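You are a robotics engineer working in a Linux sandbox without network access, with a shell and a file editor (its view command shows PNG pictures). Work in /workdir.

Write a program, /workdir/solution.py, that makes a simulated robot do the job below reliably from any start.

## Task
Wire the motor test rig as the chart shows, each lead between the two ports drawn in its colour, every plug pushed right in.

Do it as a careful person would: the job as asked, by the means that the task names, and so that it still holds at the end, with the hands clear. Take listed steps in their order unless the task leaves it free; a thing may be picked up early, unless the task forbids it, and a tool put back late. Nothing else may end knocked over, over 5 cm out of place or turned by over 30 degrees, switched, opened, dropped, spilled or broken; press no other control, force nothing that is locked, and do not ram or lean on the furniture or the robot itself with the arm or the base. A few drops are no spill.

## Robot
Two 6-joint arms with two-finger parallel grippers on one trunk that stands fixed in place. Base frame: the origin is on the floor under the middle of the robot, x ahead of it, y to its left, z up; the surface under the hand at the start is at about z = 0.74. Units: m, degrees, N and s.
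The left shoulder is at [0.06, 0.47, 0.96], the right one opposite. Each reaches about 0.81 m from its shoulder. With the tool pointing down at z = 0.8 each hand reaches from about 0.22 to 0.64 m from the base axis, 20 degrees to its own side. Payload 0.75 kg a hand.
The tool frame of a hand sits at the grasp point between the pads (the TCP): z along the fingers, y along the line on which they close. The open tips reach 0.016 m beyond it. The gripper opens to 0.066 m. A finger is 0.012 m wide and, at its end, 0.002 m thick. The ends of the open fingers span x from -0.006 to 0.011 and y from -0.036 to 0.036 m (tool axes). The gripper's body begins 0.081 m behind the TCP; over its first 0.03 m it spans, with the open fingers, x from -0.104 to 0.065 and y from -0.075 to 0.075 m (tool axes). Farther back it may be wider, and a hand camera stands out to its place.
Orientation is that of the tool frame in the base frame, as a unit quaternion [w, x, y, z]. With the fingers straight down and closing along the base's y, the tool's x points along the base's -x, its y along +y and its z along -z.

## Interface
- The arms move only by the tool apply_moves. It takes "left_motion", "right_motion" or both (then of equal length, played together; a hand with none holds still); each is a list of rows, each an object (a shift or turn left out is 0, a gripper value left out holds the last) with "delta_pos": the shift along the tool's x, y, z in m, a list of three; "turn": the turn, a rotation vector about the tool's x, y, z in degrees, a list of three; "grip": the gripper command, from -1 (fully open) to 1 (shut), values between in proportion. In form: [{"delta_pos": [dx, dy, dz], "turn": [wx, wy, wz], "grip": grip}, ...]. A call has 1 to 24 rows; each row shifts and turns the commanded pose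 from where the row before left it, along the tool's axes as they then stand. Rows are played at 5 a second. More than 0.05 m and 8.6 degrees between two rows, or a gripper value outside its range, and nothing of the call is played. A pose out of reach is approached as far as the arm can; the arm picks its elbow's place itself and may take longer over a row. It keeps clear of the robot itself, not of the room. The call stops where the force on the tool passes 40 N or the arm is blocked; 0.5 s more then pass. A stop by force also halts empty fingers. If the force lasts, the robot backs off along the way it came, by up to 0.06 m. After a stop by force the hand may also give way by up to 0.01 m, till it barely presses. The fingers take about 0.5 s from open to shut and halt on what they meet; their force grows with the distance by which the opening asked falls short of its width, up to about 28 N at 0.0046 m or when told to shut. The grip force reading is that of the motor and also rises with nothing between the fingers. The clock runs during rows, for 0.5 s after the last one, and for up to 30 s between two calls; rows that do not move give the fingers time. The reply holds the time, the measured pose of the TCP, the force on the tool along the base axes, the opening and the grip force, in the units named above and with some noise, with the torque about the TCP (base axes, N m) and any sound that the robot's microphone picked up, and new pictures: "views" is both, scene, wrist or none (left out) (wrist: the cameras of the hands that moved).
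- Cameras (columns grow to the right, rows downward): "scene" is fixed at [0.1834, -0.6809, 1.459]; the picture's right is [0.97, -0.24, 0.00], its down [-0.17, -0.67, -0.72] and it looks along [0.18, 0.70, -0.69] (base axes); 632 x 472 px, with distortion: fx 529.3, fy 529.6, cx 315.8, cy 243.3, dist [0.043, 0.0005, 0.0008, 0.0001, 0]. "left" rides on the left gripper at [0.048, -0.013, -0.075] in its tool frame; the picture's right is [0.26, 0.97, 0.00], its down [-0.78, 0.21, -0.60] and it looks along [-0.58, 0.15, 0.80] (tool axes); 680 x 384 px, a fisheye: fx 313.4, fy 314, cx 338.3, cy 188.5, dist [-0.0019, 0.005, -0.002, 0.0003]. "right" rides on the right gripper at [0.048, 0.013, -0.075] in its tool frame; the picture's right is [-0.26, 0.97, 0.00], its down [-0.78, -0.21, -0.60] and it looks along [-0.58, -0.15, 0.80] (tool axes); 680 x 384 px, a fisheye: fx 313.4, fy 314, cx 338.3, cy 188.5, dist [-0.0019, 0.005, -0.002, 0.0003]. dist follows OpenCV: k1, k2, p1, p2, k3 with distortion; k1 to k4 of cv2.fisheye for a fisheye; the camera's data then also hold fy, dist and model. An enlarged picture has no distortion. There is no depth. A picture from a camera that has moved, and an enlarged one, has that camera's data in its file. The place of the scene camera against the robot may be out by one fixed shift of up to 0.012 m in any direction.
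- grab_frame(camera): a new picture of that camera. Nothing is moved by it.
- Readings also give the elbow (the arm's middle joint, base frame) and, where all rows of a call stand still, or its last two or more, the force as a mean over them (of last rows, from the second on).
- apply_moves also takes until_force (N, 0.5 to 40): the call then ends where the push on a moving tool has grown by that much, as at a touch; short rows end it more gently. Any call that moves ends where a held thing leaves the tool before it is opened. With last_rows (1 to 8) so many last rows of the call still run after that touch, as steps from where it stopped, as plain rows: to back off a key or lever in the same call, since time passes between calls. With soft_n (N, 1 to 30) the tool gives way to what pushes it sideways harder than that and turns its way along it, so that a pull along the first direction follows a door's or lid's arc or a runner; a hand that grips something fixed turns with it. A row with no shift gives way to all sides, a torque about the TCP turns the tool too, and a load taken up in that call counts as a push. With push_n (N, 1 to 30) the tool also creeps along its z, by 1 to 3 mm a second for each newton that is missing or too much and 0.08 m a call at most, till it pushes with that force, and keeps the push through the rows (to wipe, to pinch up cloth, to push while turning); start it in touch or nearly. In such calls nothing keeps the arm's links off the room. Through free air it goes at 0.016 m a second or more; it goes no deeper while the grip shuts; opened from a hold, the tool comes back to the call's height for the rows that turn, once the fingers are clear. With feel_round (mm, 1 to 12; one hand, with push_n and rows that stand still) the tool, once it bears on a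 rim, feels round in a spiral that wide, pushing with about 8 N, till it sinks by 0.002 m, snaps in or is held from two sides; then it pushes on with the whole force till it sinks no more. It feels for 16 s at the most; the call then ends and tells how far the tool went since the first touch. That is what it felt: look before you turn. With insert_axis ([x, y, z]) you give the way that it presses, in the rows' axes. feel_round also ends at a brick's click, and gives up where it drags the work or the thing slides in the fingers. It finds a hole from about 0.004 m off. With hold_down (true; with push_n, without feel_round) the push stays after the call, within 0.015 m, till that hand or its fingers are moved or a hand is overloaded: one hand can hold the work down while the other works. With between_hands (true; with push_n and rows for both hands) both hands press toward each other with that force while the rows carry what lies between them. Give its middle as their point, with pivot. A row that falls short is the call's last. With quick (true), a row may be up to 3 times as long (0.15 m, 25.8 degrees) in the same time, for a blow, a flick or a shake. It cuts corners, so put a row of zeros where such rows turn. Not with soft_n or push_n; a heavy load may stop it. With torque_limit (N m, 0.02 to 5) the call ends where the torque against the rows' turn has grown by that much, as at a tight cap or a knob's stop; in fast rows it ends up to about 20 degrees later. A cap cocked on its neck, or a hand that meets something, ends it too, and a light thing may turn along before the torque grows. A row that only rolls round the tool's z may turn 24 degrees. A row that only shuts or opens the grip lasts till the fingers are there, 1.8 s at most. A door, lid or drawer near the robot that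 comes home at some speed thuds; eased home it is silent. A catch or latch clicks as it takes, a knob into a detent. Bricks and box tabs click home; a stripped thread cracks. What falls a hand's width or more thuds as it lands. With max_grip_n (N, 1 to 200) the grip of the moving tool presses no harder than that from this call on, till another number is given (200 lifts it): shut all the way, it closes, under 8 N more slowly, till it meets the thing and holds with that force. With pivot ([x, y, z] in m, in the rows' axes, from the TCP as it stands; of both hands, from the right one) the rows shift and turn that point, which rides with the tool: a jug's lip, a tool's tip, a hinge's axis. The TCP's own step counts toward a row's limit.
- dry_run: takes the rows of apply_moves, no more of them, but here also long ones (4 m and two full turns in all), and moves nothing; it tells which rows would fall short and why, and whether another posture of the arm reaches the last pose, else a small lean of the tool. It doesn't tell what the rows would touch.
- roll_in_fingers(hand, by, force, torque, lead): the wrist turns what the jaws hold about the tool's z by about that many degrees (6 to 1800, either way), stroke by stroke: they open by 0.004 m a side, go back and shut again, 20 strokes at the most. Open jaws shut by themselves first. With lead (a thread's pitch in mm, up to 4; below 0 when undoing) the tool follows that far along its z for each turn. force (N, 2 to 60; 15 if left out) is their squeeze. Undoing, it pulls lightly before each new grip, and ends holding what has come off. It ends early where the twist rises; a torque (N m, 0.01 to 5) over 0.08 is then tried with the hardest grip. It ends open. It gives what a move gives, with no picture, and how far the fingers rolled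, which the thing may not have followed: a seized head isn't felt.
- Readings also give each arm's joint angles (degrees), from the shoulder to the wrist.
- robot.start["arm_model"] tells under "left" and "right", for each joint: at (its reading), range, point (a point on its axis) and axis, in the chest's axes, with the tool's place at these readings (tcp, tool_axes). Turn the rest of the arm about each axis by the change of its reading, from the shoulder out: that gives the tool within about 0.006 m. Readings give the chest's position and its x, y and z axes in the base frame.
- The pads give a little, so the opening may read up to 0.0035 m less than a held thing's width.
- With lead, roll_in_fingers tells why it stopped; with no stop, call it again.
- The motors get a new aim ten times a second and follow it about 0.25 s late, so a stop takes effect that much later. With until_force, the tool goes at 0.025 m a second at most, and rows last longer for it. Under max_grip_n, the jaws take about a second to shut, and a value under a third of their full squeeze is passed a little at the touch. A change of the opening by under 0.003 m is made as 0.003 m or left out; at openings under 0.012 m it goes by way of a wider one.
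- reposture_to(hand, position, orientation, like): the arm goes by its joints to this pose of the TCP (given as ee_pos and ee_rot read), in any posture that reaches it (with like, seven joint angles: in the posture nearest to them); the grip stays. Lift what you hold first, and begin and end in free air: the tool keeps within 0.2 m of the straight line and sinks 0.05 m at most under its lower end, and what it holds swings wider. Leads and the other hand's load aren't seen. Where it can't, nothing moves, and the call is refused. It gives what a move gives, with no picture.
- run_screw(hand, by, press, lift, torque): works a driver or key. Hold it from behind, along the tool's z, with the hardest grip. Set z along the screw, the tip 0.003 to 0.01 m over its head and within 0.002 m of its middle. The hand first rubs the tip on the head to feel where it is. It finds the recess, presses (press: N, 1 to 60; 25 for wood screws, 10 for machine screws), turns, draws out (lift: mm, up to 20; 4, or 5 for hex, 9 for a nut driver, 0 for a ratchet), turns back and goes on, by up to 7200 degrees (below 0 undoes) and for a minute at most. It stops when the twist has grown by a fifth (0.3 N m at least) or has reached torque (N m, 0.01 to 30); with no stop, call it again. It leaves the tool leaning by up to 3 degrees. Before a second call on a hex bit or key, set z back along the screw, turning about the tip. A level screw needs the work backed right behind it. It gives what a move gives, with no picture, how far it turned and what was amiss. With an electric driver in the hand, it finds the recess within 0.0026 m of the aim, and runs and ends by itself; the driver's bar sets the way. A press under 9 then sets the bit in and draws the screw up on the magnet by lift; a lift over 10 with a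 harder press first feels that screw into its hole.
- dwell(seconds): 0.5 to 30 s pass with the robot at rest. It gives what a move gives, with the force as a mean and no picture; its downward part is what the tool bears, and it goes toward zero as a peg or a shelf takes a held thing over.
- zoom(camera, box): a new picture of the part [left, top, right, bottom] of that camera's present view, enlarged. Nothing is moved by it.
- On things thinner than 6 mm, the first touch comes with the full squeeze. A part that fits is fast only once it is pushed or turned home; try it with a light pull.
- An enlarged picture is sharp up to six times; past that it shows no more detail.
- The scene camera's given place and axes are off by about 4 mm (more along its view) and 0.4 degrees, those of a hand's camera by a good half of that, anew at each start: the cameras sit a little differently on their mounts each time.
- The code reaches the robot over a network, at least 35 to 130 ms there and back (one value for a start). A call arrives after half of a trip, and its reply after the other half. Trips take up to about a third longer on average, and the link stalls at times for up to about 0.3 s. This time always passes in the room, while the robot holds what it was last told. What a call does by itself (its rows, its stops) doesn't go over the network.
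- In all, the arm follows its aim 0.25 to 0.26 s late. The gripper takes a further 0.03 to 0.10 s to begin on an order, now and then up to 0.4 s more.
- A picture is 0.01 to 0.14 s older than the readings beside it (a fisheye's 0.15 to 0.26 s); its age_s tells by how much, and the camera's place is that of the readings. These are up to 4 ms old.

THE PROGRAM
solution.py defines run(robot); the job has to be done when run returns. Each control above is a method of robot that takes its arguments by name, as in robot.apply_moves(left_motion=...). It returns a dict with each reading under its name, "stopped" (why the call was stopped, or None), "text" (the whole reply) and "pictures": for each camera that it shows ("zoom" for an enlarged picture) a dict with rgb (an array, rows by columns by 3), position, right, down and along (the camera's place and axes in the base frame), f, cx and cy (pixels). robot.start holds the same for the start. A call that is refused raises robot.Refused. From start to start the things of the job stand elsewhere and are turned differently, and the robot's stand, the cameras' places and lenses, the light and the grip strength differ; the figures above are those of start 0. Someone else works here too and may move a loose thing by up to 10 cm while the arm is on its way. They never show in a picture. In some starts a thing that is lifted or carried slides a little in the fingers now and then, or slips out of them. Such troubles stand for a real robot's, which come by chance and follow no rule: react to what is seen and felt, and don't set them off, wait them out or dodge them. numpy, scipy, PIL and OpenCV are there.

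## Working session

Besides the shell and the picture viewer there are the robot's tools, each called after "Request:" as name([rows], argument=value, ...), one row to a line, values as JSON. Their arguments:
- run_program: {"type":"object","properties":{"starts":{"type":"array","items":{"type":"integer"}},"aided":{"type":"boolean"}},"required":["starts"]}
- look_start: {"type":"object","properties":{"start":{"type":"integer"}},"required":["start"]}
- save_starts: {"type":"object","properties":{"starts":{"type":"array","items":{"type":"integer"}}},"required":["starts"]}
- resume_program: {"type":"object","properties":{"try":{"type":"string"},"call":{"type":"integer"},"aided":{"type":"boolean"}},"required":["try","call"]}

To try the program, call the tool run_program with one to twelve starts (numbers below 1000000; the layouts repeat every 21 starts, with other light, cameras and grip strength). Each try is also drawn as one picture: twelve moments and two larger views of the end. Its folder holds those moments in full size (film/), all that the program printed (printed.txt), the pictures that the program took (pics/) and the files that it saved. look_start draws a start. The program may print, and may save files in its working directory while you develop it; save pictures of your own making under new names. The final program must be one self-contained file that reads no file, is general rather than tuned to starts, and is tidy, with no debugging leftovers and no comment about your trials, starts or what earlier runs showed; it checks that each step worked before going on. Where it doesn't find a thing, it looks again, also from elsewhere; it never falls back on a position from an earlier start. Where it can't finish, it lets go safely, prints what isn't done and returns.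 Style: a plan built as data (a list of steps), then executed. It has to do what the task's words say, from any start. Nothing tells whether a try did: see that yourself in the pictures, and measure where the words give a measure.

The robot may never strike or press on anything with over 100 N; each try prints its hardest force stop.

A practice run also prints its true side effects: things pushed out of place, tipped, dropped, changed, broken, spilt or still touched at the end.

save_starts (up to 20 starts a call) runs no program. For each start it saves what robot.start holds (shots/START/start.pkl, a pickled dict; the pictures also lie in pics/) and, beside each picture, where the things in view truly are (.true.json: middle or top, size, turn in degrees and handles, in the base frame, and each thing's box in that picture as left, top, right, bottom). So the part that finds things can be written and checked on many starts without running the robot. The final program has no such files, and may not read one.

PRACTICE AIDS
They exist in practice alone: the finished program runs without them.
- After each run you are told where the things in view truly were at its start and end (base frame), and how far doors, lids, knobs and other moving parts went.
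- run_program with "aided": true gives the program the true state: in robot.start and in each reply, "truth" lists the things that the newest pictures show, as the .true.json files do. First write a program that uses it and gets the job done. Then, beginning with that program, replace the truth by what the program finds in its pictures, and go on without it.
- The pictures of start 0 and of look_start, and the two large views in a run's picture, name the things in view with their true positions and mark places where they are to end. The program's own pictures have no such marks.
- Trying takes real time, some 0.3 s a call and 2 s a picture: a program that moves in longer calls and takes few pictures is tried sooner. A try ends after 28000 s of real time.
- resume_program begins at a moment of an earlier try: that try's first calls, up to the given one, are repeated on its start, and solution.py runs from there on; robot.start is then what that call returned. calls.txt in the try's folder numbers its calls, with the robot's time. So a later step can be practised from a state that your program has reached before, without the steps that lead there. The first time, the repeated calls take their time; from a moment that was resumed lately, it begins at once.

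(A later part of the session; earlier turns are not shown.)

View /workdir/v/a.png

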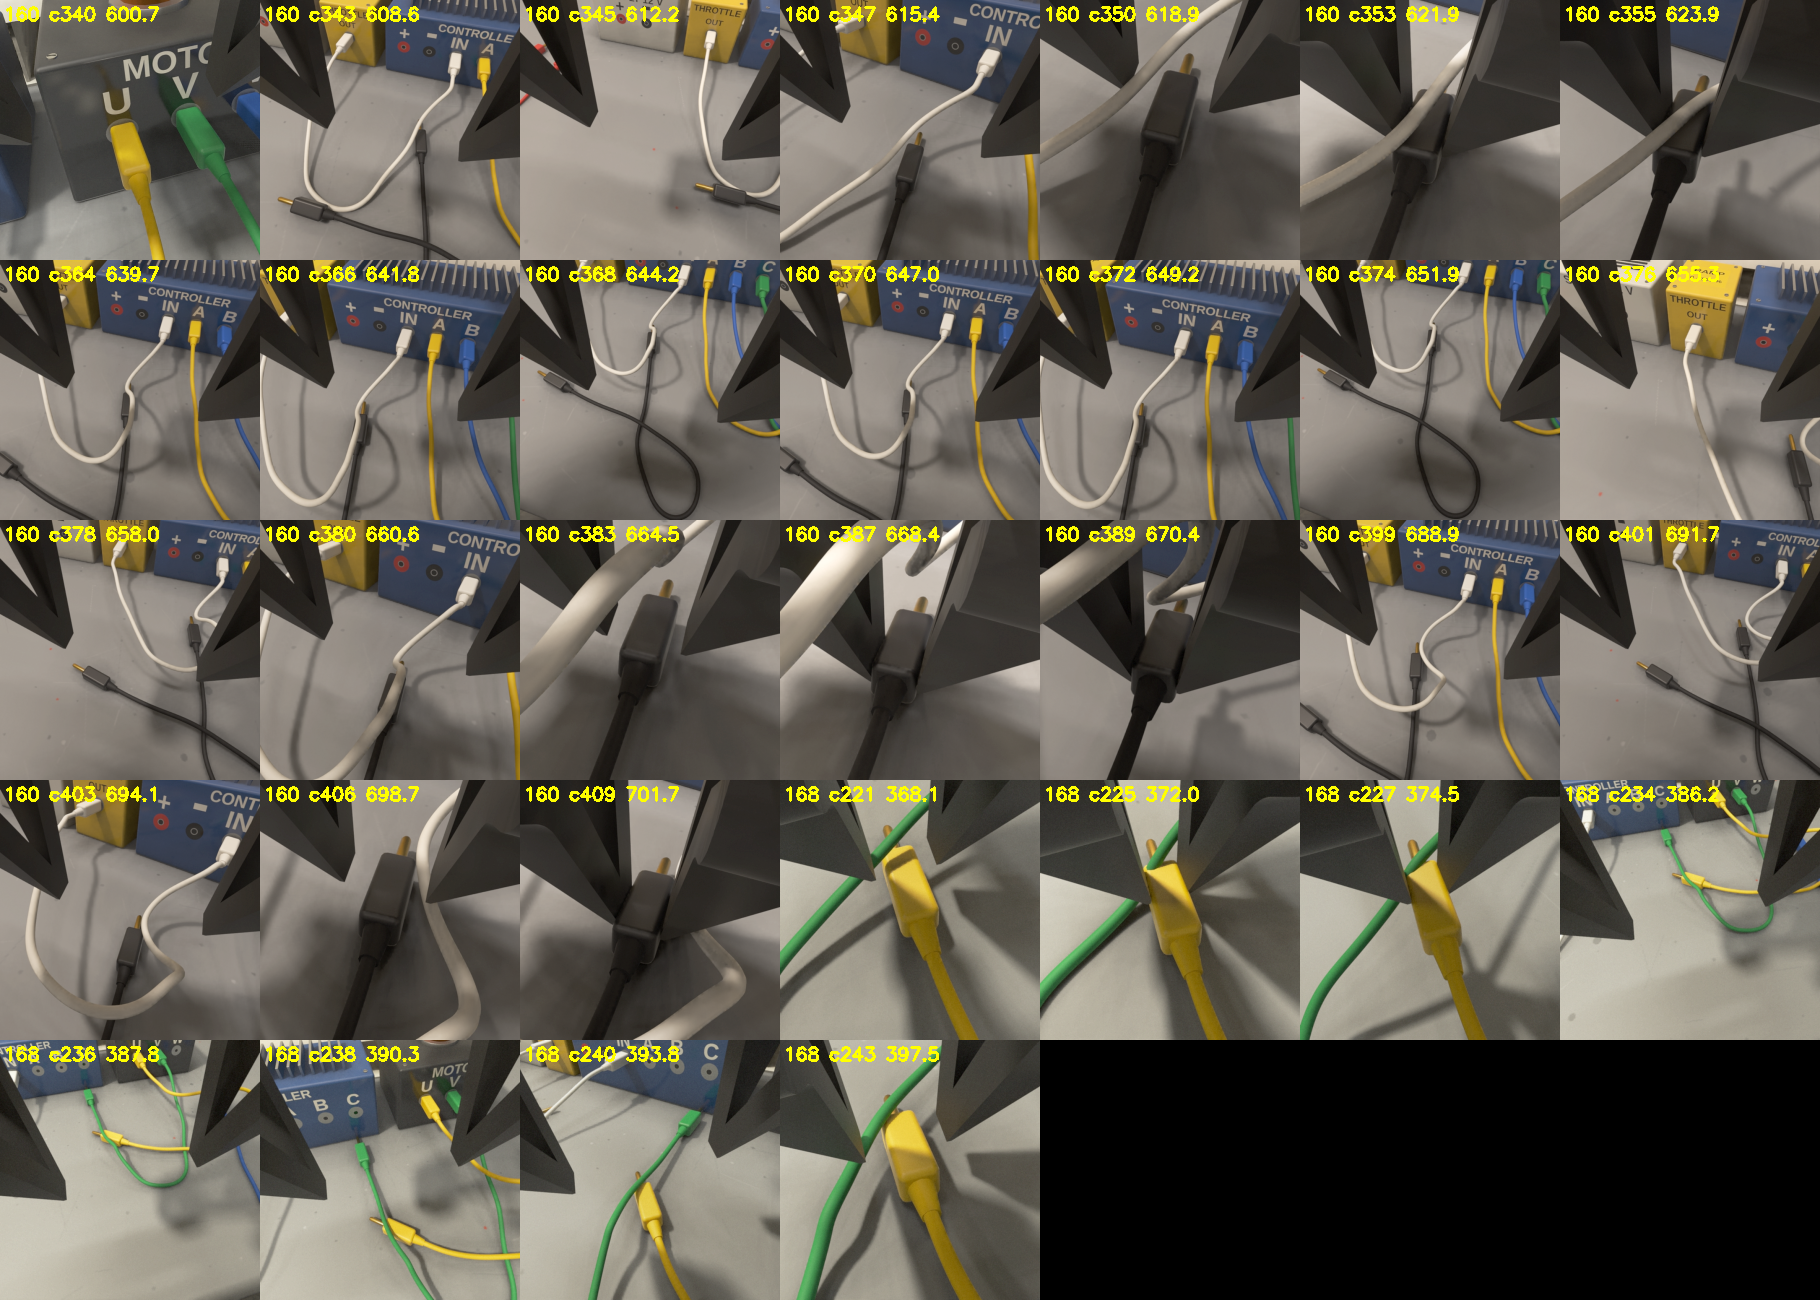

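```bash
cd /workdir && cmp solution.py runs/032_start167/solution.py && echo "solution.py is the tested file"
```

```text
solution.py is the tested file
```

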